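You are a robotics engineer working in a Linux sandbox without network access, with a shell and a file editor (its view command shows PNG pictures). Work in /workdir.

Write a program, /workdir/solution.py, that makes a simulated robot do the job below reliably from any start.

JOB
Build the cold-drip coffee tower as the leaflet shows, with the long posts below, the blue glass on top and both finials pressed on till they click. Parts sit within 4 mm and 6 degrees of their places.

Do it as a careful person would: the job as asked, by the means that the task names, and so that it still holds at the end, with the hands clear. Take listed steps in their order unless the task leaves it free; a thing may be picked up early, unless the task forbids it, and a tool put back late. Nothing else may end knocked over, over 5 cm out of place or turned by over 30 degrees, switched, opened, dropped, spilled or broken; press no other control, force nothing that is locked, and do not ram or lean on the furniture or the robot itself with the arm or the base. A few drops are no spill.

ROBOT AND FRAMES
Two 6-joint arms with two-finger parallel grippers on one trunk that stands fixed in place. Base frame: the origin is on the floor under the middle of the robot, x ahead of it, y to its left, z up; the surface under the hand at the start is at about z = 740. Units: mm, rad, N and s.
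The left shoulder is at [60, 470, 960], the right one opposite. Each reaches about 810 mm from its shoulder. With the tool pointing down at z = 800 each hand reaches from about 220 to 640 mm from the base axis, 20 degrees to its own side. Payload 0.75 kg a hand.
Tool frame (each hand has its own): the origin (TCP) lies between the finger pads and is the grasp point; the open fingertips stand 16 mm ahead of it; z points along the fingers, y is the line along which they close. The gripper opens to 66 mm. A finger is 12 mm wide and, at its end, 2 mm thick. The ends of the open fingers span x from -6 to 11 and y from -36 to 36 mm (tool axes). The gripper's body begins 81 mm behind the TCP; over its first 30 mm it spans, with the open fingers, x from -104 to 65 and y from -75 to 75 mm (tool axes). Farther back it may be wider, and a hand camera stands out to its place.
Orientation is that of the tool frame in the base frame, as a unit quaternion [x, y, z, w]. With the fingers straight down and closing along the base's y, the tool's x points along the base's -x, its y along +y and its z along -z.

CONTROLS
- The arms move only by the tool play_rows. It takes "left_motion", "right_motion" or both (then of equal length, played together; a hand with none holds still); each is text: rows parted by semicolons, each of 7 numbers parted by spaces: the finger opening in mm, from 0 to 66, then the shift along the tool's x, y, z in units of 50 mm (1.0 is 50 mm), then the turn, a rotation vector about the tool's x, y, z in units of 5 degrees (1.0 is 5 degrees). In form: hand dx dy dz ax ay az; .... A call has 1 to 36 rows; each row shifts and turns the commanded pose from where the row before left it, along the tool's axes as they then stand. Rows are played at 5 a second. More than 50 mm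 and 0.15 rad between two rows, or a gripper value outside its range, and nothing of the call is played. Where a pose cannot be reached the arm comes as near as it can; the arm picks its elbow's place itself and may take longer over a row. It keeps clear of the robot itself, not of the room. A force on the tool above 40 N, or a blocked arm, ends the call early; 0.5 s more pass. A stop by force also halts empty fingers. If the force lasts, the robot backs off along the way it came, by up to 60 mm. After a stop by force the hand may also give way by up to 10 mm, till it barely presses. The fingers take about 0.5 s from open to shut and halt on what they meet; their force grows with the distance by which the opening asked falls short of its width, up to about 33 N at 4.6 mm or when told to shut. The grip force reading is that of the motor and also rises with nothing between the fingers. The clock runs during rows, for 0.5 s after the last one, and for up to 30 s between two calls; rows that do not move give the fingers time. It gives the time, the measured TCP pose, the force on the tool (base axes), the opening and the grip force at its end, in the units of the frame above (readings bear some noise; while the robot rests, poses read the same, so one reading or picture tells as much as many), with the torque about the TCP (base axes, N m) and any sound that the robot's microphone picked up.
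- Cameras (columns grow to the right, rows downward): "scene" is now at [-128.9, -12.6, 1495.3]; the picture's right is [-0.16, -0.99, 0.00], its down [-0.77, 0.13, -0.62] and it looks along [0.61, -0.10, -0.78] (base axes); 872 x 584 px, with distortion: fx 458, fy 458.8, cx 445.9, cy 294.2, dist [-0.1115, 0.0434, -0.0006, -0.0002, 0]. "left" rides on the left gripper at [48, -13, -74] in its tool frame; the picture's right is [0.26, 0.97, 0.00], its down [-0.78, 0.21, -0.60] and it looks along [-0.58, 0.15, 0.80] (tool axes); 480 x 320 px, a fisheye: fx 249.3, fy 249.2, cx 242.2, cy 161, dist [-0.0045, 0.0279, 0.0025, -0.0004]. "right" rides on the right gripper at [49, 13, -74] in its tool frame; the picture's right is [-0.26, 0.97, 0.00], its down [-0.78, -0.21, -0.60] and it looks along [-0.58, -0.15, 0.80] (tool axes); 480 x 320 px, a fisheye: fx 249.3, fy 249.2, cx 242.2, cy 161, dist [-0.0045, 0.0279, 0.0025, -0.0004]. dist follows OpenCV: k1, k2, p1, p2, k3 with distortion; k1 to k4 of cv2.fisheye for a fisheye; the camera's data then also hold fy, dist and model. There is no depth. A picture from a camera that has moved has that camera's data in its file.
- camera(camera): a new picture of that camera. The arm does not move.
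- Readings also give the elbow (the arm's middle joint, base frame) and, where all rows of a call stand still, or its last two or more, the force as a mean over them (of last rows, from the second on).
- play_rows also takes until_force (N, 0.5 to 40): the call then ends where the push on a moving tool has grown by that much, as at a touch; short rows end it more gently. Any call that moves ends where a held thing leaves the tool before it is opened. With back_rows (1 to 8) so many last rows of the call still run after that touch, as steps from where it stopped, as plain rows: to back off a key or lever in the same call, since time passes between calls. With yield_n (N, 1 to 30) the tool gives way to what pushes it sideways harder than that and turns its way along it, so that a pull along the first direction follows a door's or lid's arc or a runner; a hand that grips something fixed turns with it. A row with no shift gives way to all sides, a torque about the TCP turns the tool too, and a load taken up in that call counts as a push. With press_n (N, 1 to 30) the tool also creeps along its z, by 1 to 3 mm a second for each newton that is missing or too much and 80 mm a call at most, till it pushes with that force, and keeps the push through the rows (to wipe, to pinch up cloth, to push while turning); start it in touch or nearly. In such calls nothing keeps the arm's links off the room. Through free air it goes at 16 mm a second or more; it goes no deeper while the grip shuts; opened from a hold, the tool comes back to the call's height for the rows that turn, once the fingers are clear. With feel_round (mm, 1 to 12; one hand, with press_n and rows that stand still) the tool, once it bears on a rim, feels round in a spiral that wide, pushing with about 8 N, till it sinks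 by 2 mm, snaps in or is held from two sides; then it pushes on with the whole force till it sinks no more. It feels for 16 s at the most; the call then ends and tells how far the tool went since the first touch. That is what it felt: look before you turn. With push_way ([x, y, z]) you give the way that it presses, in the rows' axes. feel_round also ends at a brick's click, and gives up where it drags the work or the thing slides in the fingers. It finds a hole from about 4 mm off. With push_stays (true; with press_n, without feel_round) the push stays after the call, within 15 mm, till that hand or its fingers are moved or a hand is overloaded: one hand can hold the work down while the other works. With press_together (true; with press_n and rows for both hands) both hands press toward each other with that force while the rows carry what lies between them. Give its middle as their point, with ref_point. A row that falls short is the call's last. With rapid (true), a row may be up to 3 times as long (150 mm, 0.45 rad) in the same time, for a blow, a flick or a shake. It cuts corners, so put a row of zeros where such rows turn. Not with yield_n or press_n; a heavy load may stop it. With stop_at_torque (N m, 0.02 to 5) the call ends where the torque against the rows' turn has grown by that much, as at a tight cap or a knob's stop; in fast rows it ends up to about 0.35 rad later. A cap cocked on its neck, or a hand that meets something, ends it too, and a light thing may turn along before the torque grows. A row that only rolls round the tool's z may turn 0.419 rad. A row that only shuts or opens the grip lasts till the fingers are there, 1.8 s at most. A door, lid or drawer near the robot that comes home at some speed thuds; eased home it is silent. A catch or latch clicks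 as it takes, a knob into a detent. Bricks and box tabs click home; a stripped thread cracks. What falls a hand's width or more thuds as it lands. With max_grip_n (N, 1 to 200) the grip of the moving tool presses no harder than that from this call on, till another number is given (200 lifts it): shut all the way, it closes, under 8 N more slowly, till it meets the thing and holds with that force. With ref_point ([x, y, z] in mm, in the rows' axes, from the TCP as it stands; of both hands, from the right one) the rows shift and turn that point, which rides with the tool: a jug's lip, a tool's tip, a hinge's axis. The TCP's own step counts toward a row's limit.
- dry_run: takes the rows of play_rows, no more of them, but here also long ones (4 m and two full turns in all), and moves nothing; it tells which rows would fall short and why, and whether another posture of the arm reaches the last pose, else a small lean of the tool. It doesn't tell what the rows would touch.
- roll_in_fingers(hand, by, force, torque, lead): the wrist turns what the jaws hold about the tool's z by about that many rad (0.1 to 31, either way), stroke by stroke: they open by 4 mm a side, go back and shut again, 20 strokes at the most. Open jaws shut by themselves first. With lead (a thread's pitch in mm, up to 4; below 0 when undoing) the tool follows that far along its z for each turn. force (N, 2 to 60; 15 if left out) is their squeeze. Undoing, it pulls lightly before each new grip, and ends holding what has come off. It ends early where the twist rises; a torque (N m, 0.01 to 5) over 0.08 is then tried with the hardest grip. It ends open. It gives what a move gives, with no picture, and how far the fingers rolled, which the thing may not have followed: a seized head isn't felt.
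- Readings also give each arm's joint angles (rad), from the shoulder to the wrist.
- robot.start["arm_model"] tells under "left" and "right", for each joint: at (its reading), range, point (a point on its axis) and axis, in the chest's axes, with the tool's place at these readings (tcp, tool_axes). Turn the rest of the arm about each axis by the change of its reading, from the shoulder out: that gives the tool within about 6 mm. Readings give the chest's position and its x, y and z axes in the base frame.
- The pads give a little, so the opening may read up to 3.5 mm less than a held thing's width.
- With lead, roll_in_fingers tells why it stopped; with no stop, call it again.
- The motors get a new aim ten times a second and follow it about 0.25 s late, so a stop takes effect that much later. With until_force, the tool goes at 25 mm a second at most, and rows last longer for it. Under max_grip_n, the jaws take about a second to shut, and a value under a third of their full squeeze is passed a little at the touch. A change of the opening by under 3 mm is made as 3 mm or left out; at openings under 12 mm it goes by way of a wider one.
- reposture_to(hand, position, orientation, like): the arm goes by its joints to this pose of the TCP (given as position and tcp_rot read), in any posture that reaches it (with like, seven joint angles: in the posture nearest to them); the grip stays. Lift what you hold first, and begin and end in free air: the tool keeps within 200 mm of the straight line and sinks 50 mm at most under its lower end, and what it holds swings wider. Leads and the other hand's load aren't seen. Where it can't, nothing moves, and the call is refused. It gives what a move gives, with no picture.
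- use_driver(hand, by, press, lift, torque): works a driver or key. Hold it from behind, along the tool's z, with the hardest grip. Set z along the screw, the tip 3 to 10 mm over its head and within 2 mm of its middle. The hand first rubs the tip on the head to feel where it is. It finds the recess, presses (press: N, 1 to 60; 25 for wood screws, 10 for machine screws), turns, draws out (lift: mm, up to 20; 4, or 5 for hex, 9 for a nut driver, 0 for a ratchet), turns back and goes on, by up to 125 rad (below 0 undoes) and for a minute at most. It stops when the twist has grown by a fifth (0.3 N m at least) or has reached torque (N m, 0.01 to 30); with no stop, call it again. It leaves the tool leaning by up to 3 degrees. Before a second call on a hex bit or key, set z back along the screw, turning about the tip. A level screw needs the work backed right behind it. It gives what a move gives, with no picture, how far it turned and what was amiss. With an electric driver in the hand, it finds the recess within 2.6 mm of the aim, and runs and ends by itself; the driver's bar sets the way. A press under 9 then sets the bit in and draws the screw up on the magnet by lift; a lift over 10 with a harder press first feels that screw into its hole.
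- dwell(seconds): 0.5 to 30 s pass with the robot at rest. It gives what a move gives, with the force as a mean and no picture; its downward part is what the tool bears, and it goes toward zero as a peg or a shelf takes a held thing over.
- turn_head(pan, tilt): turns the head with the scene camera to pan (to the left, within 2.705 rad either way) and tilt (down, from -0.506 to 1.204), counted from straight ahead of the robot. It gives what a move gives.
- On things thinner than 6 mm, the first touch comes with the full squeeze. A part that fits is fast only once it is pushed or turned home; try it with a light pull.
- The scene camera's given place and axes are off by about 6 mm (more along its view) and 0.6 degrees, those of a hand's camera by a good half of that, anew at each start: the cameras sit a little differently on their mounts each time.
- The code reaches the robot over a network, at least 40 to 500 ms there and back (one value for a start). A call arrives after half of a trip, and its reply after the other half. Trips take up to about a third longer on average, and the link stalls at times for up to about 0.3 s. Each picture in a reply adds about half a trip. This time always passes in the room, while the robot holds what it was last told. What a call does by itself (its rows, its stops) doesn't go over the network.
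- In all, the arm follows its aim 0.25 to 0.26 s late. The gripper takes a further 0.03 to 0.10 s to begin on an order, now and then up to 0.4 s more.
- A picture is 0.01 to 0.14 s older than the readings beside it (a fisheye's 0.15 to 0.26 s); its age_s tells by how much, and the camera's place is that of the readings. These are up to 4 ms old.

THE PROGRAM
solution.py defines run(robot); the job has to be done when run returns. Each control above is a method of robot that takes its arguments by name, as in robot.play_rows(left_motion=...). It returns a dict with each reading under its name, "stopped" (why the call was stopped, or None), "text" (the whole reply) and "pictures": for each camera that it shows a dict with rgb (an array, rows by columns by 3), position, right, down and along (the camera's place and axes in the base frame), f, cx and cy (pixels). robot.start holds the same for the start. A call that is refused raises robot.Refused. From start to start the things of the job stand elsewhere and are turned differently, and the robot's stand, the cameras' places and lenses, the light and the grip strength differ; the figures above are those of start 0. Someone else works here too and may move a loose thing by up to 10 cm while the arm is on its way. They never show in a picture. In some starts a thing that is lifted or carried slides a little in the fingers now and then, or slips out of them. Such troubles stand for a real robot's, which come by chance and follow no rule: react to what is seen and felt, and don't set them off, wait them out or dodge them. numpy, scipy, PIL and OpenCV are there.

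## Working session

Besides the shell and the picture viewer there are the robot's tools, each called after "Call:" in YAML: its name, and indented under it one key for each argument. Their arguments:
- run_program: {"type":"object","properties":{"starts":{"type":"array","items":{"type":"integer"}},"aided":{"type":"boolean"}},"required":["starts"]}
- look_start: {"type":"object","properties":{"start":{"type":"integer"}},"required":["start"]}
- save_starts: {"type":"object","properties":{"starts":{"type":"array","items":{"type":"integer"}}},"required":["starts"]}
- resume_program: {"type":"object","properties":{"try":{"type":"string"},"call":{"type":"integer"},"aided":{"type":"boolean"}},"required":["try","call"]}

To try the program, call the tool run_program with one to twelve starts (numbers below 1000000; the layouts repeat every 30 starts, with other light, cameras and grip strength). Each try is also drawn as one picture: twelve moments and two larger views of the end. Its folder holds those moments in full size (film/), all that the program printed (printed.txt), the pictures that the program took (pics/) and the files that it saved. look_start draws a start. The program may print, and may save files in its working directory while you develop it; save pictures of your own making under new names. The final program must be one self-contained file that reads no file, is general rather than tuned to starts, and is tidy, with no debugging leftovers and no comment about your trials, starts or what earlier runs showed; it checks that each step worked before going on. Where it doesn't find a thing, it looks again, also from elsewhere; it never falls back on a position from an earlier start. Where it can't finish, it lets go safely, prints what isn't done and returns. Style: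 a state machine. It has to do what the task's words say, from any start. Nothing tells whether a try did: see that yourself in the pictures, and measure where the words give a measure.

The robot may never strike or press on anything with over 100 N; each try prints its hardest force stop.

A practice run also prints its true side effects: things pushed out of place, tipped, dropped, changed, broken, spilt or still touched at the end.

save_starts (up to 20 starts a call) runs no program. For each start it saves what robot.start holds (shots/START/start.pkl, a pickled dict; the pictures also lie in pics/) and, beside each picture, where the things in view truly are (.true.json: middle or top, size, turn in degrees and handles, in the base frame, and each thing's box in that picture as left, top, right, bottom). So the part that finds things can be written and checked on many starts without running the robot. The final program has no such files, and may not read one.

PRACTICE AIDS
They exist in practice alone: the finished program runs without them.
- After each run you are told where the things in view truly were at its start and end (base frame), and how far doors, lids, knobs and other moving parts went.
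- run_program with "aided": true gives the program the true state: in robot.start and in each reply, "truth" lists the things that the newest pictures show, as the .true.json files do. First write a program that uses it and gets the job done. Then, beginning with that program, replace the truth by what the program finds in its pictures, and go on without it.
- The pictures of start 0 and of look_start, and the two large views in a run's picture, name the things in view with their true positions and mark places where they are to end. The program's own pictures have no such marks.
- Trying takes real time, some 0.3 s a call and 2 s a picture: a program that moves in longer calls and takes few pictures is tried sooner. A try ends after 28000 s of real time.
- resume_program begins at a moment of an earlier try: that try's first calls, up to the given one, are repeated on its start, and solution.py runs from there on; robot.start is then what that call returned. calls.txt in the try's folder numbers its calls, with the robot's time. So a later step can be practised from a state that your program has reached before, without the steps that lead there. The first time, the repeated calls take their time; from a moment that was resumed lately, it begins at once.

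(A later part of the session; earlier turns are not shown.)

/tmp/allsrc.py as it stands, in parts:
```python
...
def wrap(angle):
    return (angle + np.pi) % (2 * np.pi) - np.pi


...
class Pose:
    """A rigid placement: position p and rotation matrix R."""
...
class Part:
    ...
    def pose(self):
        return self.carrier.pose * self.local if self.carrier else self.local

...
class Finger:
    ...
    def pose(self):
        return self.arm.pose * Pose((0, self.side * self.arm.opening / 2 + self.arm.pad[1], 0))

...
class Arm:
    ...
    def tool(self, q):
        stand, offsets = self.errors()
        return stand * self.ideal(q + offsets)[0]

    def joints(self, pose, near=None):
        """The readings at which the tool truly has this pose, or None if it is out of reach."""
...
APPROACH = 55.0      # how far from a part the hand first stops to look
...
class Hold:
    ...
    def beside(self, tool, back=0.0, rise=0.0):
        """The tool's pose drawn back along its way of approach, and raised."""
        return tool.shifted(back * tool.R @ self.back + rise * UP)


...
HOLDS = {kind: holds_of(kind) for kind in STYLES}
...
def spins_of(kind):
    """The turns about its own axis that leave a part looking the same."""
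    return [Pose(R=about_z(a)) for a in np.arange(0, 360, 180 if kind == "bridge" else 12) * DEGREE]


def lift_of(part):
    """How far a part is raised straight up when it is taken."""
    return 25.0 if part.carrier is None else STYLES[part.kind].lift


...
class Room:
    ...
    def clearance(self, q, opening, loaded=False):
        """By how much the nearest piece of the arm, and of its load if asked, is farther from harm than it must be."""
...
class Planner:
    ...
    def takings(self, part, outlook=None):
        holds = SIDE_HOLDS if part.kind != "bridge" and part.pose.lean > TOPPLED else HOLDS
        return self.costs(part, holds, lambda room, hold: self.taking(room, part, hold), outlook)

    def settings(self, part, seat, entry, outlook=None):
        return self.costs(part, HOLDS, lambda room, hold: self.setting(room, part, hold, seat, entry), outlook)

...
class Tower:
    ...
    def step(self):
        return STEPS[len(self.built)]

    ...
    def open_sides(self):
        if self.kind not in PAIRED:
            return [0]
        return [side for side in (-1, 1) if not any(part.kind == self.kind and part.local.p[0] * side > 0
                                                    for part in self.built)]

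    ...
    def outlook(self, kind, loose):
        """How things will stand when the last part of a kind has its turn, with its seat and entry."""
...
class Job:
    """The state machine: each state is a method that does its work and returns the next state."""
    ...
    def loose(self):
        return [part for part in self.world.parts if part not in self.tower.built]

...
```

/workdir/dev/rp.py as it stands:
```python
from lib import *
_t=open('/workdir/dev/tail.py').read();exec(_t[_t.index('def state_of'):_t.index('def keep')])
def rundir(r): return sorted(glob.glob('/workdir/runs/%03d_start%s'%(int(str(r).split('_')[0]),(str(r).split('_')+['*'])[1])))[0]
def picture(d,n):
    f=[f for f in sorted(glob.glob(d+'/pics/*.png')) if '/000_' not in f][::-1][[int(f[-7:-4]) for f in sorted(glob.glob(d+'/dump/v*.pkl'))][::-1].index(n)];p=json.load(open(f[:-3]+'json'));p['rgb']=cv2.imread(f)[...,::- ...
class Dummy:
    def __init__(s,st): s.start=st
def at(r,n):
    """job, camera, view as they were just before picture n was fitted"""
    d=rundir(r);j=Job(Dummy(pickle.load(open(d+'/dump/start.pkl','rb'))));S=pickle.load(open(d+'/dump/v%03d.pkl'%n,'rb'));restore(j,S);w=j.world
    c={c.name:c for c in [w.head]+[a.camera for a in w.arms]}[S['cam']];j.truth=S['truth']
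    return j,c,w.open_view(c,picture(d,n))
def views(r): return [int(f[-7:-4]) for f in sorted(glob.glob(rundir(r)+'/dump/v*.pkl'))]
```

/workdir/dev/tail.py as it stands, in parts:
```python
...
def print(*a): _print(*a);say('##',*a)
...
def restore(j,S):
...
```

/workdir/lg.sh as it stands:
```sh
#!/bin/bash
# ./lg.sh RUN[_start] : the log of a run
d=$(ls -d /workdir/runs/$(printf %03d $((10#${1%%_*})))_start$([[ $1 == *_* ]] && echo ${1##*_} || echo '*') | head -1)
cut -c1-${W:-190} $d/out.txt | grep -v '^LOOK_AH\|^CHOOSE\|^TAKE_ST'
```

```bash
cd /workdir; for s in 13 15 6 11; do echo "=== $s"; ./lg.sh 36_$s | grep -B9 -A22 '^## trouble' | cut -c1-175; done | head -230
```

```text
=== 13
INSPECT [3] call 134 t 266 real 557 
   135 look R bridg 96 | err [-8.1  0.8  1.1] tilt 0 | mean 94 of 13 
   seated bridge [-0.3 -0.4  0.1] lean 0.5
   136 look S bridg 100 | err [-7.9  1.5  0.7] tilt 0 | mean 89 of 17 
APPROACH [4] call 136 t 266 real 564 amber glass right pitch 10 w 55 side 0 stop None at [ 303.9 -217.1  740. ]
   137 274s mv R to [ 277. -247.  828.] err [0.1 0.8 1.2] dq [ 4 -3 -1 -8  0 12] F [1 1 2] w 65.7 g 0
   138 look R amber 84 | err [-8.1  1.9  0. ] tilt 0 | mean 95 of 10 
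   139 276s mv R to [ 292. -230.  808.] err [-0.8 -0.4  0.3] dq [ 1 -3  4 -3 -1  3] F [-3 -4  2] w 65.7 g 0
   140 look R amber 1 | err [-48.1 -75.1   0. ] tilt 0 | mean 87 of 10 amber:1
## trouble: the amber glass is not where it was
RECOVER [4] call 140 t 276 real 578 
   142 281s mv R to [ 271. -253.  834.] err [0.7 1.5 0.5] dq [  0   1  -3   6  -1 -10] F [ 4  6 -3] w 65.7 g 0
   143 look S amber 0 | err [-48.1 -75.1   0. ] tilt 0 | mean 85 of 13 amber:0
      find amber glass 1 was [ 303.9 -217.1  740. ] -> (array([ 343.9, -140.8,  740. ]), 0)
APPROACH [4] call 143 t 281 real 590 amber glass right pitch 20 w 55 side 0 stop None at [ 343.6 -140.7  740. ]
   144 286s mv R to [ 323. -177.  828.] err [ 0.2  0.1 -0.1] dq [ 0  0  1  2 -4  2] F [-3 -4  2] w 65.7 g 0
   145 look R amber 90 | err [-8.3  1.4  0. ] tilt 0 | mean 97 of 10 
   146 289s mv R to [ 334. -157.  809.] err [-0.3  0.1 -0.3] dq [ 1  1 -1 -3  1  6] F [-4 -4  2] w 65.7 g 0
   147 look R amber 91 | err [-8.2  1.4  0. ] tilt 0 | mean 96 of 10 
   148 291s mv R to [ 344. -140.  792.] err [ 0.5 -0.2  0.2] dq [ 0  0 -1 -6  1  7] F [-4 -5  3] w 65.7 g 0
GRASP [4] call 148 t 291 real 603 
   150 294s mv R to [ 346. -138.  818.] err [-0.8  0.3 -0.2] dq [  0   0   2  11  -1 -14] F [ 0  0 -6] w 54.9 g 33
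   151 look R amber 78 | err [-9.1  0.8  0.7] tilt 0 | mean 95 of 10 
CARRY [4] call 151 t 294 real 611 
   152 298s mv L to [ 442.   -0. 1030.] err [2.3 0.9 0.8] dq [-5  2 -5  4  2  1] F [-8  8 -2] w 66.0 g 0
   153 302s mv R to [ 452. -264.  952.] err [0.9 0.6 0.8] dq [ 1  0 -2 -1 -3  5] F [0 1 1] w 54.9 g 34
ALIGN [4] call 153 t 302 real 625 
   154 look R amber 95 off [ 0.9  0.8 43.3] (1.2) sig [0.8 0.5 0.7] lean 0.4 inhand [ 1.4  0.  -0.5] | err [-9.1  1.4  0.7] tilt 1 | mean 92 of 11 
   155 look L amber 94 off [ 1.5  0.9 42.8] (1.7) sig [0.5 0.4 0.5] lean 0.6 inhand [ 1.2 -0.   0.1] | err [-8.6  1.6  0.2] tilt 1 | mean 93 of 13 
   156 306s mv R to [ 451. -264.  938.] err [ 0.6 -0.4  0.8] dq [ 0 -3  3 -4 -6  5] F [1 0 2] w 54.9 g 33
   157 look R amber 90 off [ 0.3 -0.7 28.3] (0.8) sig [0.5 0.4 0.4] lean 0.3 inhand [ 1.2 -0.  -0.1] | err [-8.7  1.2  0.7] tilt 1 | mean 94 of 10 
   158 look L amber 90 off [ 0.5 -0.7 28.2] (0.8) sig [0.4 0.3 0.4] lean 0.4 inhand [ 1.2 -0.   0.1] | err [-8.5  1.3  0.6] tilt 1 | mean 91 of 13 
--
   266 look R bridg 97 | err [-8.3  1.8  0. ] tilt 0 | mean 99 of 4 
   267 501s mv R to [377.  16. 759.] err [ 0.1 -0.7 -0.1] dq [-1 -2  4  0 -3 -4] F [-4 -8  2] w 44.4 g 0
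GRASP [8] call 267 t 501 real 1052 
   269 505s mv R to [377.  16. 784.] err [ 0.4  0.  -0. ] dq [ 0  1 -2 -2  2 -1] F [ 0  0 -5] w 26.7 g 32
   270 look R bridg 97 | err [-8.7  1.4  0.2] tilt 0 | mean 99 of 4 
CARRY [8] call 270 t 505 real 1060 
   271 510s mv L to [ 188.  -21. 1171.] err [-0.7  1.1  1. ] dq [ 4 -3  2 -7  3  1] F [-1  7 -5] w 65.7 g 0
   extra 272 {'stopped': 'stopped in row 4 (right hand): the held thing left the tool; the commanded pose is now the measured one', 'stopped in row 4 (right hand)': 'the held 
   272 513s mv R to [ 452. -215. 1014.] err [ -30.8  187.3 -109.1] dq [ 396  377 -261 -224 -225 1036] F [4 5 1] w 0.0 g 26
## trouble: the right arm stopped: stopped in row 4 (right hand): the held thing left the tool; the commanded pose is now the measured one
RECOVER [8] call 272 t 513 real 1072 
   274 look S  | mean 90 of 12 
      find bridge 24 was False -> (array([355.5, -12.9, 740. ]), 0)
APPROACH [8] call 274 t 514 real 1081 bridge right pitch 15 w 28 side 0 stop None at [355.3 -13.  740. ]
   275 520s mv R to [384.  10. 812.] err [ 2.3  2.8 12.2] dq [  1 -19  -3  -8   0  -1] F [0 1 2] w 43.8 g 0
   276 look R bridg 98 | err [-8.6  2.   0. ] tilt 0 | mean 99 of 4 
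   277 523s mv R to [390.  14. 783.] err [0.6 1.4 1.6] dq [ 0 -1 -2  2 -3  2] F [-5 -9  2] w 43.8 g 0
   278 look R bridg 98 | err [-8.6  2.   0. ] tilt 0 | mean 99 of 4 
   279 526s mv R to [395.  18. 759.] err [ 0.  -0.2 -0.4] dq [-1  1 -2  3  2  2] F [-5 -8  2] w 43.8 g 0
GRASP [8] call 279 t 526 real 1099 
   281 529s mv R to [396.  19. 784.] err [0.3 0.8 1.4] dq [ 0 -1 -2 -1  0 -3] F [ 0  1 -6] w 27.0 g 32
   282 look R bridg 98 | err [-9.   1.8 -0.4] tilt 0 | mean 99 of 4 
CARRY [8] call 282 t 529 real 1105 
   283 531s mv L to [ 188.  -21. 1171.] err [-0.9  1.5 -0.3] dq [ 2 -4  5 -2  3 -1] F [ 0  7 -4] w 65.7 g 0
   284 535s mv R to [ 452. -214. 1014.] err [ 0.6 -1.  -0. ] dq [-3  2 -3  2  5  4] F [10  4  2] w 26.7 g 32
ALIGN [8] call 284 t 535 real 1116 
   285 look R bridg 100 off [-0.4  0.3 41.2] (1.5) sig [0.3 0.4 0.5] lean 4.3 inhand [ 0.9  0.3 -0.4] | err [-8.  2. -0.] tilt 4 | mean 94 of 8 short:57
   286 look L bridg 94 off [-0.5  0.2 41.2] (1.6) sig [0.3 0.3 0.4] lean 4.4 inhand [ 0.9  0.4 -0.5] | err [-8.   1.9 -0. ] tilt 5 | mean 93 of 17 
   287 539s mv R to [ 452. -213.  999.] err [-0.2  0.1  1.3] dq [-1 -1 -2  3  3  4] F [-5 -3 -2] w 26.7 g 33
   288 look R bridg 99 off [-0.5  0.9 31.1] (1.2) sig [0.3 0.3 0.4] lean 0.2 inhand [ 0.9  0.5 -0.5] | err [-8.   2.  -0.1] tilt 0 | mean 89 of 9 short:28
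   289 look L bridg 93 off [-0.5  0.8 31.2] (1.1) sig [0.3 0.3 0.3] lean 0.2 inhand [ 0.9  0.5 -0.5] | err [-8.   1.9  0. ] tilt 0 | mean 93 of 17 
INSERT [8] call 289 t 539 real 1132 
=== 15
   116 195s mv R to [298.  29. 812.] err [ 0.9 -1.1  0. ] dq [-3 -3  7  1 -7 -6] F [-3 -7  1] w 44.0 g 0
   117 look R bridg 100 | err [8.7 2.  0. ] tilt 0 | mean 95 of 7 
   118 198s mv R to [300.  36. 784.] err [ 1.5 -1.  -0.3] dq [-3  2 -3  0  5 -4] F [-3 -7  1] w 44.0 g 0
   119 look R bridg 99 | err [8.7 1.9 0. ] tilt 0 | mean 91 of 6 base:54
   120 200s mv R to [302.  42. 759.] err [ 1.2 -1.  -0. ] dq [-2  1 -3 -1  6 -3] F [-3 -6  2] w 44.0 g 0
   121 201s mv R to [302.  42. 759.] err [ 0.4 -0.6 -0.6] dq [ 0  1  1 -4 -1  5] F [2 2 0] w 44.0 g 0
GRASP [3] call 121 t 201 real 443 
   extra 123 {'stopped': 'stopped in row 5 (right hand): the held thing left the tool; the commanded pose is now the measured one', 'stopped in row 5 (right hand)': 'the held 
   123 204s mv R to [303.  42. 783.] err [ 0.3  0.6 -0.5] dq [ 0  1 -1  0 -3  3] F [ 3  4 -1] w 0.0 g 24
## trouble: the right arm stopped: stopped in row 5 (right hand): the held thing left the tool; the commanded pose is now the measured one
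RECOVER [3] call 123 t 204 real 447 
   125 207s mv R to [299.  32. 821.] err [1.5 4.6 8.9] dq [  0 -10 -11   3   2   0] F [ 5  9 -4] w 43.8 g 0
   126 look S  | mean 95 of 11 
      find bridge 24 was False -> (array([320.8,  85.3, 740. ]), 0)
APPROACH [3] call 126 t 207 real 463 bridge right pitch 15 w 28 side 0 stop None at [320.6  85.  740. ]
   127 214s mv R to [299.  26. 812.] err [ 0.1 -0.1  0.2] dq [ 0 -2  4  0 -5 -3] F [0 1 2] w 43.8 g 0
   128 look R bridg 98 | err [8.7 1.8 0. ] tilt 0 | mean 94 of 7 
   129 217s mv R to [301.  33. 783.] err [ 0.5 -0.7  1.8] dq [-1 -6  6  0 -3  0] F [-3 -7  2] w 43.8 g 0
   130 look R bridg 100 | err [8.6 1.8 0. ] tilt 0 | mean 90 of 6 base:57
   131 219s mv R to [304.  39. 759.] err [ 0.3 -0.6  0.7] dq [-1 -4  5 -1 -4 -1] F [-4 -7  3] w 43.8 g 0
GRASP [3] call 131 t 219 real 477 
   133 221s mv R to [304.  41. 785.] err [0.8 0.4 0.8] dq [  0   3 -10  -5  11   8] F [ 0  2 -5] w 26.9 g 33
   134 look R bridg 99 | err [8.  1.3 0.3] tilt 0 | mean 92 of 6 
CARRY [3] call 134 t 221 real 483 
   135 226s mv L to [ 429.   21. 1001.] err [ 1.6  0.8 -2.7] dq [-3  7 -5  1  6  2] F [-5  6  0] w 66.0 g 0
   137 236s mv R to [ 506. -108.  937.] err [-0.9  0.5 -1.2] dq [ 0  4 -4  6  6 -3] F [-2 -1  1] w 26.8 g 33
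ALIGN [3] call 137 t 236 real 508 
   138 look R bridg 93 off [-1.  -0.7 48.1] (1.5) sig [0.3 0.4 0.4] lean 2.6 inhand [-93.6   0.2  30.3] | err [9.4 2.2 1.1] tilt 3 | mean 96 of 10 
   139 look L bridg 95 off [-1.  -0.5 47.9] (1.4) sig [0.2 0.3 0.2] lean 2.7 inhand [-93.6   0.3  30.5] | err [9.3 2.5 0.9] tilt 3 | mean 90 of 15 blue:58 finge:56
   140 239s mv R to [ 506. -109.  922.] err [0.3 0.  0.4] dq [-2  2 -4  4  4 -5] F [12  7  0] w 26.8 g 33
   141 look R bridg 99 off [ 1.  -0.8 37.7] (1.5) sig [0.2 0.3 0.3] lean 0.2 inhand [-93.5   0.2  30.5] | err [9.3 2.8 0.7] tilt 0 | mean 96 of 10 
   142 look L bridg 98 off [ 1.1 -0.6 37.6] (1.4) sig [0.2 0.2 0.2] lean 0.2 inhand [-93.6   0.2  30.5] | err [9.3 3.  0.6] tilt 0 | mean 91 of 15 finge:59
=== 6
RELEASE [11] call 392 t 657 real 1524 
   394 663s mv R to [ 496. -135. 1042.] err [ 1.8  0.8 -0.7] dq [ 0  6 -5 -3 -3  1] F [7 5 0] w 66.0 g 0
INSPECT [11] call 394 t 663 real 1543 
   395 look R blue  96 | err [10.3  6.5  1.5] tilt 0 | mean 94 of 10 
   seated blue glass [0.1 0.1 0.3] lean 0.4
   396 look S blue  85 | err [10.5  6.6  1.4] tilt 0 | mean 85 of 16 
APPROACH [12] call 396 t 663 real 1549 lid right pitch 40 w 17 side 0 stop None at [ 386.6 -480.5  740. ]
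   extra 397 {'right hand out of reach, approached as far as the arm can': "row 14 (row 14: the arm can't take that pose from this posture; short by 40.0 mm and 0.052 rad)"}
   397 670s mv R to [ 349. -480.  814.] err [47.  12.6 70.2] dq [  94 -236 -216 -603  465  622] F [ 6 -1  0] w 36.0 g 0
## trouble: the right arm stopped: right hand out of reach, approached as far as the arm can
RECOVER [12] call 397 t 670 real 1556 
   399 look S lid 79 | err [16.6  5.5  0. ] tilt 0 | mean 84 of 15 filte:53 finge:50
APPROACH [12] call 399 t 671 real 1560 lid right pitch 40 w 17 side 0 stop None at [ 386.6 -480.5  740. ]
   400 675s mv R to [ 349. -481.  814.] err [ 1.9 -2.2  5.9] dq [ -7 -22   5   1  -7   7] F [ 1 -1  5] w 36.0 g 0
   401 look R lid 97 | err [16.7  5.4  0. ] tilt 0 | mean 98 of 4 
   402 677s mv R to [ 369. -481.  791.] err [-1.5  1.5 -0.3] dq [ 5  1  6  3 -8  0] F [-3  1  4] w 36.0 g 0
   403 look R lid 97 | err [16.7  5.4  0. ] tilt 0 | mean 98 of 3 
   404 679s mv R to [ 385. -481.  772.] err [0.5 0.1 0. ] dq [ -5   1  -1 -16  -1   4] F [-3  1  4] w 36.0 g 0
GRASP [12] call 404 t 679 real 1572 
   406 682s mv R to [ 386. -481.  798.] err [0.9 0.3 0.5] dq [ 5 -2 -3 14  6 -8] F [ 3  0 -7] w 16.2 g 33
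   407 look R lid 98 | err [16.3  5.7 -0.3] tilt 0 | mean 93 of 4 
CARRY [12] call 407 t 682 real 1578 
   408 684s mv L to [ 470.   11. 1082.] err [ 0.3  0.2 -0.1] dq [ 0 -1  3 -1 -4  4] F [ 6 -5  1] w 65.8 g 0
   409 689s mv R to [ 528. -111. 1075.] err [-2.9  3.9  3. ] dq [10 -1 -8 -7  6  3] F [7 5 2] w 16.2 g 33
ALIGN [12] call 409 t 689 real 1590 
   410 look R lid 85 off [-2.3  4.1 32.9] (4.7) sig [0.5 0.4 0.5] lean 0.3 inhand [-0.3 -0.1  0.4] | err [12.1  7.7  0.2] tilt 1 | mean 94 of 6 
   411 look L lid 86 off [-3.3  3.5 33.5] (4.8) sig [0.4 0.3 0.3] lean 0.5 inhand [-0.1 -0.  -0.3] | err [11.7  8.3  0.8] tilt 1 | mean 91 of 8 
   412 692s mv R to [ 529. -111. 1060.] err [-0.6  2.8 -1.1] dq [ 5  6 -7 -3  3 -1] F [-2 -2  0] w 16.2 g 33
   413 look R lid 94 off [-0.5  3.  13.6] (3.0) sig [0.3 0.3 0.3] lean 0.3 inhand [-0.1  0.  -0.2] | err [11.6  7.9  0.9] tilt 0 | mean 94 of 8 
   414 look L lid 89 off [-0.5  2.9 13.7] (3.0) sig [0.3 0.3 0.2] lean 0.3 inhand [-0.1 -0.  -0.3] | err [11.6  7.9  1. ] tilt 0 | mean 90 of 8 
   415 696s mv R to [ 529. -111. 1060.] err [ 0.2  1.9 -0. ] dq [ 3  5 -8 -2  3  1] F [2 2 1] w 16.2 g 34
   416 look R lid 95 off [ 0.2  2.  14.8] (2.1) sig [0.3 0.3 0.3] lean 0.0 inhand [-0.1 -0.  -0.2] | err [12.3  8.1  1.1] tilt 1 | mean 94 of 8 
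=== 11
   17 look R  | mean 92 of 6 
   18 40s mv R to [ 230. -520. 1020.] err [-1.5  0.5 -2. ] dq [-7 -3  9  6 -2 -8] F [ 5 -1  1] w 65.9 g 0
   left offsets [ -1.1  -2.5   4.2 -40.5  22.9  13.8] pad [2.5 0.2 6. ]
   right offsets [ 11.3   4.5 -10.9   2.7  39.2   6.8] pad [2.5 0.  6. ]
   [('base', [605.0, -61.0]), ('board', [570.0, 162.0]), ('long ', [548.0, 234.0]), ('long ', [563.0, 186.0]), ('short', [578.0, 138.0]), ('short', [593.0, 91.0]), ('bridg', [
   19 look S  | mean 96 of 19 
APPROACH [0] call 19 t 40 real 83 carafe right pitch 40 w 60 side 0 stop None at [ 465.7 -487.5  740. ]
   20 47s mv R to [ 422. -488.  820.] err [ 1.4  0.8 -0.2] dq [ 3  3 -6 -1  4  1] F [0 1 3] w 65.9 g 0
   21 look R caraf 1 | err [-39.2  73.4   0. ] tilt 0 | mean 73 of 4 caraf:1
## trouble: the carafe is not where it was
RECOVER [0] call 21 t 47 real 93 
   23 50s mv R to [ 391. -486.  845.] err [ 1.8  0.4 -0.8] dq [  6   8  -4  42  -3 -35] F [ 5 -1 -5] w 65.9 g 0
   24 look S caraf 3 | err [-39.2  73.4   0. ] tilt 0 | mean 91 of 17 caraf:3
      find carafe 1 was [ 465.8 -487.6  740. ] -> (array([ 503.3, -545.3,  740. ]), 0)
APPROACH [0] call 24 t 50 real 104 carafe right pitch 30 w 60 side 0 stop None at [ 504.2 -546.3  740. ]
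   25 56s mv R to [ 483. -509.  820.] err [ 0.2 -0.4  0.1] dq [-1  0  0  0 -2 -1] F [-4 -1  2] w 65.9 g 0
   26 look R caraf 95 | err [-0.1 14.3  0. ] tilt 0 | mean 97 of 3 
   27 58s mv R to [ 495. -529.  801.] err [-0.3 -0.2 -0.1] dq [-1  0  0  4  1 -5] F [-5  0  2] w 65.9 g 0
   28 look R caraf 97 | err [ 0.1 14.1  0. ] tilt 0 | mean 99 of 3 
   29 60s mv R to [ 505. -546.  785.] err [-0.   0.4 -0.9] dq [ 0  3 -2  6  1 -8] F [-5  0  2] w 65.9 g 0
GRASP [0] call 29 t 60 real 119 
   31 63s mv R to [ 505. -546.  809.] err [ 0.1  0.8 -1. ] dq [ 1  2  0  1 -3 -2] F [-1  1 -5] w 59.7 g 33
   32 look R caraf 92 | err [ 0.2 13.4 -0.1] tilt 0 | mean 94 of 3 
CARRY [0] call 32 t 63 real 126 
   33 68s mv L to [550.  93. 909.] err [-2.5  0.6  0.4] dq [  0 -11  20   6  -7 -10] F [-9  4  0] w 65.9 g 0
   34 72s mv R to [605. -61. 834.] err [ 0.   0.1 -0.9] dq [-1  1  0  3 -2 -7] F [-9 -8  0] w 59.7 g 33
ALIGN [0] call 34 t 72 real 143 
   35 look R caraf 99 off [ 0.7  0.3 28.3] (0.8) sig [0.9 0.6 0.7] lean 0.5 inhand [0.  0.2 0.2] | err [-4.9 13.9 -0.2] tilt 0 | mean 97 of 9 
   36 look L caraf 85 off [ 1.   0.5 28.1] (1.1) sig [0.6 0.5 0.5] lean 0.6 inhand [-0.1  0.2  0.5] | err [-4.7 13.  -0.4] tilt 0 | mean 89 of 13 amber:53
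   37 76s mv R to [604. -62. 819.] err [ 0.7 -1.6 -3.9] dq [-2  6  1 -2 -4  7] F [3 2 0] w 59.7 g 33
   38 look R caraf 97 off [ 0.2 -2.5  9.8] (2.5) sig [0.5 0.4 0.5] lean 0.3 inhand [-0.1  0.1  0.5] | err [-4.8 14.  -0.7] tilt 0 | mean 94 of 8 
   39 look L caraf 100 off [ 0.4 -2.4  9.7] (2.5) sig [0.4 0.4 0.4] lean 0.3 inhand [-0.1  0.2  0.7] | err [-3.7 14.1  0.2] tilt 0 | mean 93 of 12 
```

```bash
cd /workdir; ./lg.sh 36_15 | sed -n 20,75p | cut -c1-185; for s in 1 2 4 6 7 9 10 11 12 13 14 15; do echo "== $s: $(./lg.sh 36_$s | grep '^[A-Z]' | awk '{print $1}' | sort | uniq -c | awk '$2~/WITHDRAW|TAMP|PRESS|SET_DOWN|REGAIN|COMB|RECOVER/{printf "%s %s, ",$2,$1}') finds $(./lg.sh 36_$s | grep -c ' find ') seeks $(./lg.sh 36_$s | grep -c ' seek ')"; done
```

```text
   right offsets [ 12.7   6.   -3.9 -50.4 -11.4  -8.4] pad [ 2.5 -0.1  6. ]
   [('base', [507.0, -59.0]), ('board', [638.0, -14.0]), ('long ', [644.0, 61.0]), ('long ', [640.0, 11.0]), ('short', [635.0, -39.0]), ('short', [631.0, -88.0]), ('bridg', [488.0, 156.
   19 look S  | mean 95 of 18 
APPROACH [0] call 19 t 43 real 81 short post right pitch 55 w 19 side None stop [ 550. -490.  740.] at [635.5 -38.6 749.7]
   20 50s mv R to [587. -39. 841.] err [-0.9 -0.9 -3.9] dq [-1  3  5  2 -3 -8] F [-4 -3  3] w 36.0 g 0
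   21 look R short 99 | err [10.2  3.4  0.2] tilt 0 | mean 97 of 9 
   22 52s mv R to [611. -39. 823.] err [ 2.  -2.2 -0.4] dq [-6 -1  3  3 -7 -5] F [-8 -9  2] w 36.0 g 0
   23 look R short 87 | err [10.1  3.4  0.3] tilt 0 | mean 94 of 8 
   24 54s mv R to [631. -38. 809.] err [ 0.4 -1.4  1.2] dq [-2 -6 10 -6 -2  5] F [-9 -9  3] w 36.0 g 0
   25 55s mv R to [632. -39. 809.] err [ 1.1 -1.5  1.2] dq [-2  0 -4  0  6  2] F [-9 -9  2] w 36.0 g 0
GRASP [0] call 25 t 55 real 100 
   27 58s mv R to [633. -39. 853.] err [ 0.3 -0.5  2.9] dq [ 0 -4  0  0  4 -3] F [11 12 -4] w 18.3 g 33
   28 look R short 56 | err [ 9.3  3.  -1.1] tilt 1 | mean 91 of 7 short:56
CARRY [0] call 28 t 58 real 110 
   29 64s mv R to [ 549. -490.  823.] err [-0.6  1.7  1. ] dq [  2  -4   3 -10   0  12] F [ 2 -1  3] w 18.3 g 33
SET_DOWN [0] call 29 t 64 real 119 
   30 look R short 61 off [-0.6  2.5 22.8] (2.5) sig [1.4 0.9 1.1] lean 0.4 inhand [ 2.5 -0.1 -1.4] | err [10.2  3.2 -0.7] tilt 4 | mean 78 of 3 
   31 67s mv R to [ 549. -490.  807.] err [-0.9 -0.3 -0.3] dq [  1   0   4  11  -4 -12] F [-4  0  2] w 18.3 g 33
   32 look R short 60 off [-0.3 -0.   5.4] (0.3) sig [1.4 0.9 1.1] lean 0.2 inhand [ 2.4 -0.1 -1.3] | err [ 9.8  3.2 -1.1] tilt 4 | mean 76 of 3 
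   33 68s mv R to [ 549. -490.  800.] err [0.7 0.1 0.9] dq [ 1 -1  0  6 -3 -6] F [-5  0  7] w 18.5 g 33
   35 72s mv R to [ 506. -490.  833.] err [1.2 0.6 0.6] dq [ 2  1 -4  1  1 -3] F [ 4  0 -6] w 36.5 g 0
   36 look S short 73 | err [12.6  2.1 -0.5] tilt 0 | mean 94 of 16 
APPROACH [0] call 36 t 72 real 142 carafe right pitch 20 w 60 side 0 stop None at [ 531.2 -257.   740. ]
   37 78s mv R to [ 493. -274.  820.] err [0.9 1.  0.3] dq [  0   2  -4   7   1 -10] F [1 2 2] w 66.0 g 0
   38 look R caraf 92 | err [9.4 2.8 0. ] tilt 0 | mean 95 of 6 
   39 80s mv R to [ 514. -265.  801.] err [-0.9  0.1 -0.2] dq [ 2 -2  4 -4 -3  5] F [-5 -3  3] w 66.0 g 0
   40 look R caraf 98 | err [9.5 2.7 0. ] tilt 0 | mean 98 of 6 
   41 82s mv R to [ 532. -257.  785.] err [ 0.5  0.9 -0.3] dq [ 2  2 -2 -3 -2  5] F [-7 -3  1] w 66.0 g 0
GRASP [0] call 41 t 82 real 157 
   43 84s mv R to [ 532. -256.  809.] err [-0.2 -0.2 -1. ] dq [ 0  1  2  0 -4  0] F [ 1  0 -6] w 59.8 g 33
   44 look R caraf 97 | err [8.7 2.7 0.8] tilt 0 | mean 95 of 5 
CARRY [0] call 44 t 84 real 166 
   45 90s mv L to [478.  61. 850.] err [-2.  -0.8 -0.1] dq [ 3 -4  8  6 -5 -3] F [-5  5  2] w 66.0 g 0
   46 92s mv R to [508. -58. 833.] err [-0.4  1.9  0. ] dq [ 2  4 -9  3  5 -7] F [1 1 2] w 59.8 g 33
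ALIGN [0] call 46 t 92 real 181 
   47 look R caraf 99 off [-0.3  2.2 28.1] (2.2) sig [0.8 0.6 0.7] lean 0.3 inhand [ 0.6 -0.  -1. ] | err [ 8.5  3.1 -0.4] tilt 0 | mean 96 of 10 
   48 look L caraf 98 off [-0.3  2.2 27.9] (2.3) sig [0.5 0.5 0.5] lean 0.2 inhand [ 0.6  0.  -0.8] | err [8.5 3.1 0.4] tilt 0 | mean 96 of 13 
   49 96s mv R to [508. -59. 819.] err [-0.7  0.6 -0.1] dq [ 2  1 -2 -1  4 -5] F [1 0 1] w 59.8 g 33
   50 look R caraf 100 off [-0.  -0.3 14.3] (0.3) sig [0.5 0.4 0.4] lean 0.2 inhand [ 0.6  0.  -0.8] | err [ 8.6  2.7 -0.2] tilt 0 | mean 97 of 9 
   51 look L caraf 95 off [ 0.  -0.2 14.2] (0.2) sig [0.4 0.4 0.4] lean 0.2 inhand [ 0.6  0.  -0.8] | err [8.7 2.8 0.7] tilt 0 | mean 95 of 12 
INSERT [0] call 51 t 96 real 196 
   52 99s mv R to [507. -59. 803.] err [ 0.8 -0.   1. ] dq [-2  0 -3  3  3 -6] F [3 2 5] w 59.8 g 33
   53 look R caraf 97 off [ 0.5 -0.6 -0.5] (0.8) sig [0.7 0.6 0.7] lean 0.7 inhand [ 0.7  0.  -1. ] | err [ 8.5  2.5 -0. ] tilt 0 | mean 95 of 9 
   54 look L caraf 91 off [ 0.7 -0.5 -0.6] (0.8) sig [0.5 0.5 0.5] lean 0.3 inhand [ 0.7  0.  -0.9] | err [ 8.6  2.5 -0.1] tilt 0 | mean 94 of 12 
RELEASE [0] call 54 t 99 real 208 
   56 104s mv R to [476. -86. 838.] err [ 1.  -0.4 -0.3] dq [ -4   2  -2  10   1 -10] F [ 6  4 -3] w 66.0 g 0
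INSPECT [0] call 56 t 104 real 216 
   57 look R caraf 98 | err [8.  2.5 0.5] tilt 0 | mean 95 of 10 
   seated carafe [-0.3 -0.1 -0. ] lean 0.2
   58 look S caraf -1 | err [8.  2.5 0.5] tilt 0 | mean 95 of 15 
APPROACH [1] call 58 t 104 real 226 long post left pitch 50 w 19 side -1 stop None at [643.8  61.2 749.7]
   59 112s mv L to [602.  79. 875.] err [0.3 0.2 1.1] dq [ -3  -3   1  16  -6 -18] F [-4  4  2] w 36.0 g 0
   60 look L long  98 | err [8.7 3.4 0.2] tilt 0 | mean 97 of 7 
   61 114s mv L to [623.  70. 855.] err [-1.9 -0.6 -0.9] dq [  2  -3   9 -12  -5  16] F [-6  6  2] w 36.0 g 0
   62 look L long  98 | err [8.6 3.4 0.2] tilt 0 | mean 96 of 7 
   63 116s mv L to [641.  63. 839.] err [-1.2  0.2  0.3] dq [ 2 -5  8 -9 -1 10] F [-9  7  2] w 36.0 g 0
== 1: PRESS 2, RECOVER 8, WITHDRAW 2,  finds 4 seeks 0
== 2: PRESS 2, SET_DOWN 1,  finds 0 seeks 0
== 4: COMB 7, RECOVER 8,  finds 19 seeks 0
== 6: PRESS 2, RECOVER 1, SET_DOWN 4,  finds 1 seeks 0
== 7: PRESS 2,  finds 1 seeks 0
== 9: PRESS 2, SET_DOWN 3, WITHDRAW 1,  finds 1 seeks 4
== 10: PRESS 2, SET_DOWN 4,  finds 0 seeks 3
== 11: PRESS 2, RECOVER 1, SET_DOWN 3,  finds 1 seeks 4
== 12: RECOVER 8, SET_DOWN 2,  finds 0 seeks 1
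== 13: PRESS 2, RECOVER 2, SET_DOWN 2,  finds 3 seeks 1
== 14: PRESS 2,  finds 0 seeks 3
== 15: PRESS 2, RECOVER 1, SET_DOWN 1,  finds 2 seeks 2
```

```bash
cd /workdir; ./lg.sh 36_12 | grep '^APPROACH'; ls runs/036_start12/dump | grep 's2[23]'; cat dev/fake.py; cd dev; cat > t20.py <<'E'
from rp import *
def load(r,name):
    d=rundir(r);j=Job(Dummy(pickle.load(open(d+'/dump/start.pkl','rb'))));restore(j,pickle.load(open(d+'/dump/'+name+'.pkl','rb')));return j
if __name__=='__main__':
  for name in ('s019_look_ahead','s186_choose','s230_choose'):
    j=load('36_12',name);P=j.planner
    for p in j.loose():
        if p.kind=='short post':
            T=P.takings(p);print(name,p.pose.p,[(a.name,round(np.degrees(np.arccos(-h.tool.R[2,2]))),round(c,1)) for (a,h),c in T.items()])
            o,seat,e=j.tower.outlook(p.kind,j.loose());T=P.takings(p,o);print('    later',[(a.name,round(np.degrees(np.arccos(-h.tool.R[2,2]))),round(c,1)) for (a,h),c in T.items()])
    if name>'s2':
        S=P.settings(p,j.tower.seat(1),j.tower.step.entry) if 0 else P.settings([p for p in j.loose() if p.kind=='short post'][0],j.tower.seat(j.tower.open_sides()[0]),j.tower.step.entry)
        print('settings',[(a.name,round(np.degrees(np.arccos(-h.tool.R[2,2]))),round(c,1)) for (a,h),c in S.items()])
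E
python3 t20.py
```

```text
APPROACH [0] call 19 t 42 real 87 carafe right pitch 10 w 60 side 0 stop None at [ 384.2 -280.6  740. ]
APPROACH [1] call 42 t 79 real 175 long post left pitch 40 w 19 side -1 stop [420.  40. 740.] at [675.4 127.6 749.7]
APPROACH [1] call 58 t 108 real 236 long post right pitch 30 w 19 side -1 stop None at [419.4  38.1 740. ]
APPROACH [2] call 84 t 152 real 335 long post left pitch 45 w 19 side 1 stop None at [673.1  77.8 749.7]
APPROACH [3] call 109 t 190 real 432 bridge right pitch 30 w 28 side 0 stop None at [341.9 159.  740. ]
APPROACH [4] call 136 t 238 real 529 amber glass right pitch 20 w 55 side 0 stop None at [ 621.6 -401.5  740. ]
APPROACH [5] call 161 t 274 real 611 filter right pitch 20 w 13 side 0 stop None at [ 355.1 -103.6  740. ]
APPROACH [6] call 186 t 311 real 692 short post left pitch 70 w 19 side -1 stop [350.  90. 740.] at [672.3  27.9 749.8]
APPROACH [6] call 203 t 339 real 743 short post right pitch 40 w 19 side -1 stop None at [350.3  88.5 740. ]
s220_insert.pkl
s226_release.pkl
s228_inspect.pkl
s229_take_stock.pkl
s230_choose.pkl
s230_look_ahead.pkl
s230_recover.pkl
s231_take_stock.pkl
s232_choose.pkl
s232_look_ahead.pkl
s232_recover.pkl
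s232_take_stock.pkl
s233_choose.pkl
s233_look_ahead.pkl
s233_recover.pkl
s233_take_stock.pkl
s234_choose.pkl
s234_look_ahead.pkl
s234_recover.pkl
s234_take_stock.pkl
s235_choose.pkl
s235_look_ahead.pkl
s235_recover.pkl
s235_take_stock.pkl
s236_choose.pkl
s236_look_ahead.pkl
s236_recover.pkl
s236_take_stock.pkl
s237_choose.pkl
s237_look_ahead.pkl
s237_recover.pkl
s237_take_stock.pkl
s238_choose.pkl
s238_look_ahead.pkl
s238_recover.pkl
s238_take_stock.pkl
s239_choose.pkl
s239_give_up.pkl
s239_look_ahead.pkl
"""Runs the state machine against a faultless kinematic robot, with the eyes stubbed."""
from lib import *
from multiprocessing import Pool
class Fake:
    class Refused(Exception): pass
    def __init__(s,start):
        s.start=start;s.r=dict(start);s.w=World(start);s.cmd={a.name:a.read_pose for a in s.w.arms};s.rows=0;s.calls=0;s.pics=0
    def turn_head(s,**k): pass
    def play_rows(s,**k):
        for a in s.w.arms:
            m=k.get(a.name+'_motion')
            if not m: continue
            for row in m.split(';'):
                v=np.array(row.split(),float);assert length(v[1:4])<=1.001 and length(v[4:])*5*DEGREE<.151
                s.cmd[a.name]=s.cmd[a.name]*Pose(v[1:4]*50,turn(v[4:]*5*DEGREE));s.rows+=1
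                q=a.joints(s.cmd[a.name],a.q)
                if q is None: s.job.notes.append('IKFAIL');continue
                if np.abs(q-a.q).max()>.45: s.job.notes.append('JUMP%.1f'%np.abs(q-a.q).max())
                a.q=q
            p=a.tool(a.q);s.r=dict(s.r);s.calls+=1
            s.r.update({a.name+'_position':p.p,a.name+'_tcp_rot':Rotation.from_matrix(p.R).as_quat(),a.name+'_joint angles':np.insert(a.q,2,0),a.name+'_gripper_width':v[0] if v[0]>0 else s.job.hold.width,'stopped':None,'heard':'snap'})
        return s.r
class Blind(Job):
    def __init__(s,robot,n):
        super().__init__(robot);robot.job=s;s.n=n;s.notes=[]
        for v in s.servos.values(): v.lag.belief.mean*=0;v.lag.belief.cov*=0;v.lag.load=lambda k:0
        w=s.world;w.fit=lambda *a,**k:{p:1 for p in w.parts};w.map_table=lambda v:s.map()
    def snap(s,c): s.robot.pics+=1
    def search(s,*a):
        w=s.world
        if w.base.known: return
        for p,t in zip(w.parts,truth_world(s.n).parts):
            if t.carrier is None: p.put(t.pose,on_table(0))
    def map(s):
        w=s.world;t=truth_world(s.n);v=t.open_view(t.head,start_of(s.n)['pictures']['scene']);t.fit(v,t.head);t.map_table(v)
        w.bare_table=t.bare_table;w.backdrop=t.backdrop
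        for t in start_truth(s.n):
            if 'leaf' in t['name']:
                P=Pose([*t['centre'][:2],740],about_z(np.radians(t['yaw']+90)))
                w.backdrop=P.out([(-100+.4*z,y,z) for z in range(0,280,12) for y in range(-210,211,10)])
    def press(s):
        s.servos[s.arm].heard='';return super().press()
    def approach(s):
        r=super().approach();h=s.hold
        s.notes.append('%s:%s%d%s'%(s.part.kind[:3],s.arm.name[0].upper(),round(np.degrees(np.arccos(-h.tool.R[2,2]))),'~'*(s.stop is not None)+'r'*(h.width==11.8)));return r
    def post(s,o,b):
        r=super().post(o,b)
        d=length(o.camera.pose.p-s.goal().p)
        if not r or d>330: s.notes.append('(obs %s %.0f)'%(r,d))
        return r
def job(n):
    t0=time.time();r=Fake(start_of(n));j=Blind(r,n)
    import io,contextlib
    with contextlib.redirect_stdout(io.StringIO()) as o: j.run()
    return '%d t%.0f sim%.0f pics%d %s %s'%(n,time.time()-t0,r.rows*.2+r.calls*.8,r.pics,' '.join(j.notes),o.getvalue().replace('the tower is built','').strip())
if __name__=='__main__':
    for x in Pool(2).imap(job,list(map(int,sys.argv[1:])) or range(30),1): print(x,flush=True)
s019_look_ahead [673.58  27.47 749.72] []
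    later [('left', 70, np.float64(5.9))]
s019_look_ahead [672.56 -22.56 749.71] []
    later []
s186_choose [672.26  27.9  749.82] [('left', 70, np.float64(5.6))]
    later [('left', 70, np.float64(5.6))]
s186_choose [671.55 -22.05 749.81] []
    later []
s230_choose [670.56 -21.5  749.82] []
    later []
settings [('right', 30, np.float64(0.0)), ('right', 20, np.float64(0.1)), ('right', 40, np.float64(0.1)), ('left', 45, np.float64(0.2)), ('right', 10, np.float64(0.2)), ('left', 50, np.float64(0.3)), ('left', 40, np.float64(0.7)), ('right', 45, np.float64(0.9)), ('left', 55, np.float64(1.2)), ('right', 75, np.float64(1.5)), ('right', 70, np.float64(1.6)), ('right', 80, np.float64(1.8)), ('right', 50, np.float64(1.8)), ('left', 80, np.float64(1.9)), ('left', 85, np.float64(2.0)), ('right', 85, np.float64(2.0)), ('right', 55, np.float64(2.2)), ('left', 60, np.float64(2.3)), ('right', 60, np.float64(2.6)), ('right', 65, np.float64(2.6)), ('left', 75, np.float64(2.8)), ('left', 65, np.float64(3.0)), ('left', 70, np.float64(3.4)), ('right', 0, np.float64(4.5))]
```

```bash
cd /workdir/dev; cat > t21.py <<'E'
from t20 import *
for name in ('s019_look_ahead','s230_choose'):
    j=load('36_12',name);P=j.planner
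    p=[p for p in j.loose() if p.kind=='short post'][-1];print(name,p.pose.p)
    for a in j.world.arms:
        room=P.room(a,p)
        for h in HOLDS[p.kind][4:]:
            out=[]
            for spin in spins_of(p.kind):
                q=a.joints(p.pose*spin*h.tool)
                if q is None: continue
                ps=[q]+[a.joints(h.beside(p.pose*spin*h.tool,*o),q) for o in ((APPROACH,0),(25,0),(0,lift_of(p)))]
                out.append('y%d q2 %.2f q3 %.1f q4 %.2f '%(np.degrees(wrap((p.pose*spin).yaw)),q[2],q[3],q[4])+str([None if x is None else round(room.clearance(x,h.opening)) for x in ps]))
            print(a.name,round(np.degrees(np.arccos(-h.tool.R[2,2]))),' | '.join(out))
E
python3 t21.py | cut -c1-260
```

```text
s019_look_ahead [672.56 -22.56 749.71]
left 40 
left 45 
left 50 
left 55 
left 60 
left 65 
left 70 
left 75 
left 80 
left 85 
right 40 
right 45 
right 50 
right 55 
right 60 y28 q2 0.73 q3 -0.7 q4 0.22 [11, 46, 27, 20] | y40 q2 0.74 q3 0.5 q4 0.19 [5, 42, 27, 23]
right 65 y28 q2 0.81 q3 -1.5 q4 0.15 [4, 34, 16, 20] | y40 q2 0.82 q3 1.5 q4 0.10 [-3, 29, 17, 23]
right 70 y28 q2 0.86 q3 0.9 q4 -0.20 [-1, 21, 5, 20] | y40 q2 0.87 q3 -0.7 q4 -0.17 [-12, 16, 7, 23]
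right 75 
right 80 
right 85 
s230_choose [670.56 -21.5  749.82]
left 40 
left 45 
left 50 
left 55 
left 60 
left 65 
left 70 
left 75 
left 80 
left 85 
right 40 
right 45 
right 50 
right 55 
right 60 y29 q2 0.74 q3 -0.7 q4 0.22 [-47, -40, -43, -35] | y41 q2 0.75 q3 0.5 q4 0.18 [-39, -27, -33, -34]
right 65 y29 q2 0.82 q3 -1.5 q4 0.15 [-42, -42, -45, -38] | y41 q2 0.83 q3 1.5 q4 0.10 [-35, -27, -36, -29]
right 70 y29 q2 0.87 q3 0.8 q4 -0.21 [-41, -42, -44, -38] | y41 q2 0.88 q3 -0.7 q4 -0.18 [-39, -25, -28, -33]
right 75 
right 80 
right 85 
```

View /workdir/runs/036_start12/film.png

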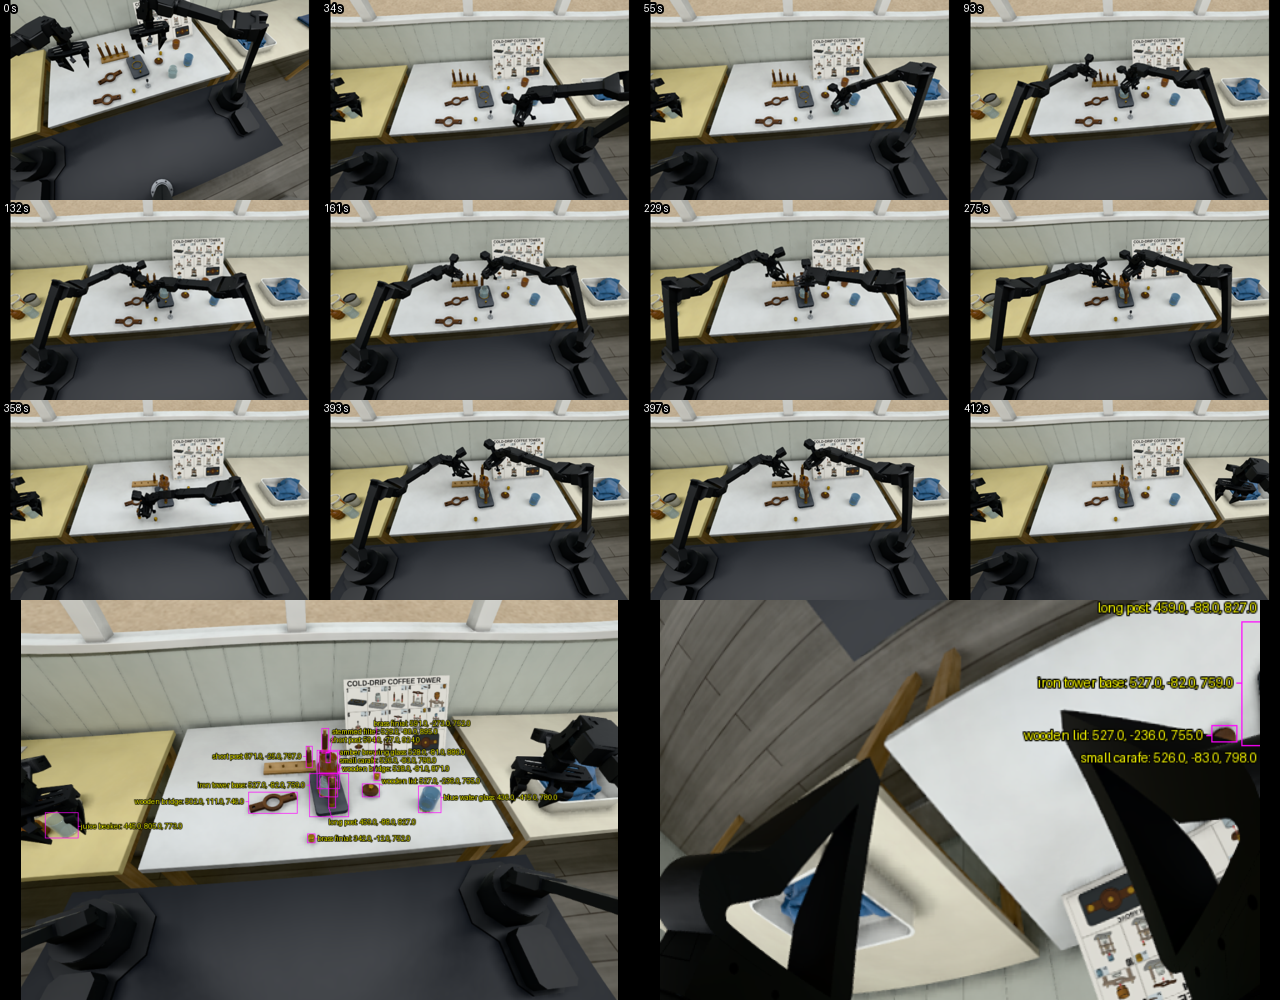

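```bash
cd /workdir/dev; cat > t22.py <<'E'
from t20 import *
j=load('36_6','s396_approach');M=pickle.load(open(rundir('36_6')+'/dump/moves.pkl','rb'))
m=[m for m in M if m['n']==397][0];a=j.world.arms[1];q=m['q0'];j.world.belief.mean*=0
print(q, m['q'])
for i,(p,R) in enumerate(m['poses']):
    q=a.joints(Pose(p,R),q);print(i+1,p.round(),q)
E
python3 t22.py; grep -n "397\|396" ../runs/036_start6/calls.txt | cut -c1-400
```

```text
[ 0.67  0.25  1.41 -0.05  0.92  0.04] [ 0.   -0.21  2.65 -0.72  0.02  0.66]
1 [ 485. -140. 1074.] [ 0.67  0.23  1.34 -0.04  0.97  0.03]
2 [ 484. -143. 1113.] [ 0.67  0.22  1.22 -0.04  1.09  0.03]
3 [ 499. -178. 1091.] [ 0.61  0.18  1.36 -0.08  0.99  0.06]
4 [ 509. -210. 1074.] [ 0.56  0.15  1.46 -0.11  0.91  0.09]
5 [ 515. -246. 1055.] [ 0.5   0.11  1.59 -0.15  0.82  0.12]
6 [ 516. -282. 1036.] [ 0.44  0.07  1.71 -0.18  0.72  0.15]
7 [ 512. -317. 1016.] [ 0.38  0.03  1.84 -0.22  0.63  0.18]
8 [ 502. -352.  995.] [ 0.32 -0.02  1.97 -0.26  0.53  0.22]
9 [ 487. -384.  974.] [ 0.25 -0.06  2.1  -0.3   0.43  0.25]
10 [ 467. -413.  953.] [ 0.19 -0.1   2.23 -0.34  0.33  0.28]
11 [ 442. -439.  932.] [ 0.12 -0.15  2.37 -0.37  0.23  0.32]
12 [ 413. -459.  912.] [ 0.06 -0.19  2.51 -0.41  0.12  0.35]
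13 [ 380. -474.  892.] [-0.01 -0.23  2.65 -0.45  0.02  0.39]
14 [ 344. -483.  873.] [-0.07 -0.28  2.78 -0.49 -0.09  0.43]
15 [ 332. -479.  849.] [-0.1  -0.19  2.84 -0.38 -0.23  0.31]
16 [ 332. -481.  827.] [-0.1  -0.05  2.86 -0.2  -0.38  0.13]
17 [ 330. -486.  816.] [-0.1   0.02  2.87 -0.12 -0.45  0.04]
18 [ 330. -486.  816.] [-0.1   0.02  2.87 -0.12 -0.45  0.04]
19 [ 330. -486.  816.] [-0.1   0.02  2.87 -0.12 -0.45  0.04]
226:226 396.1 s play_rows
396:396 663.8 s camera
397:397 669.8 s play_rows
```

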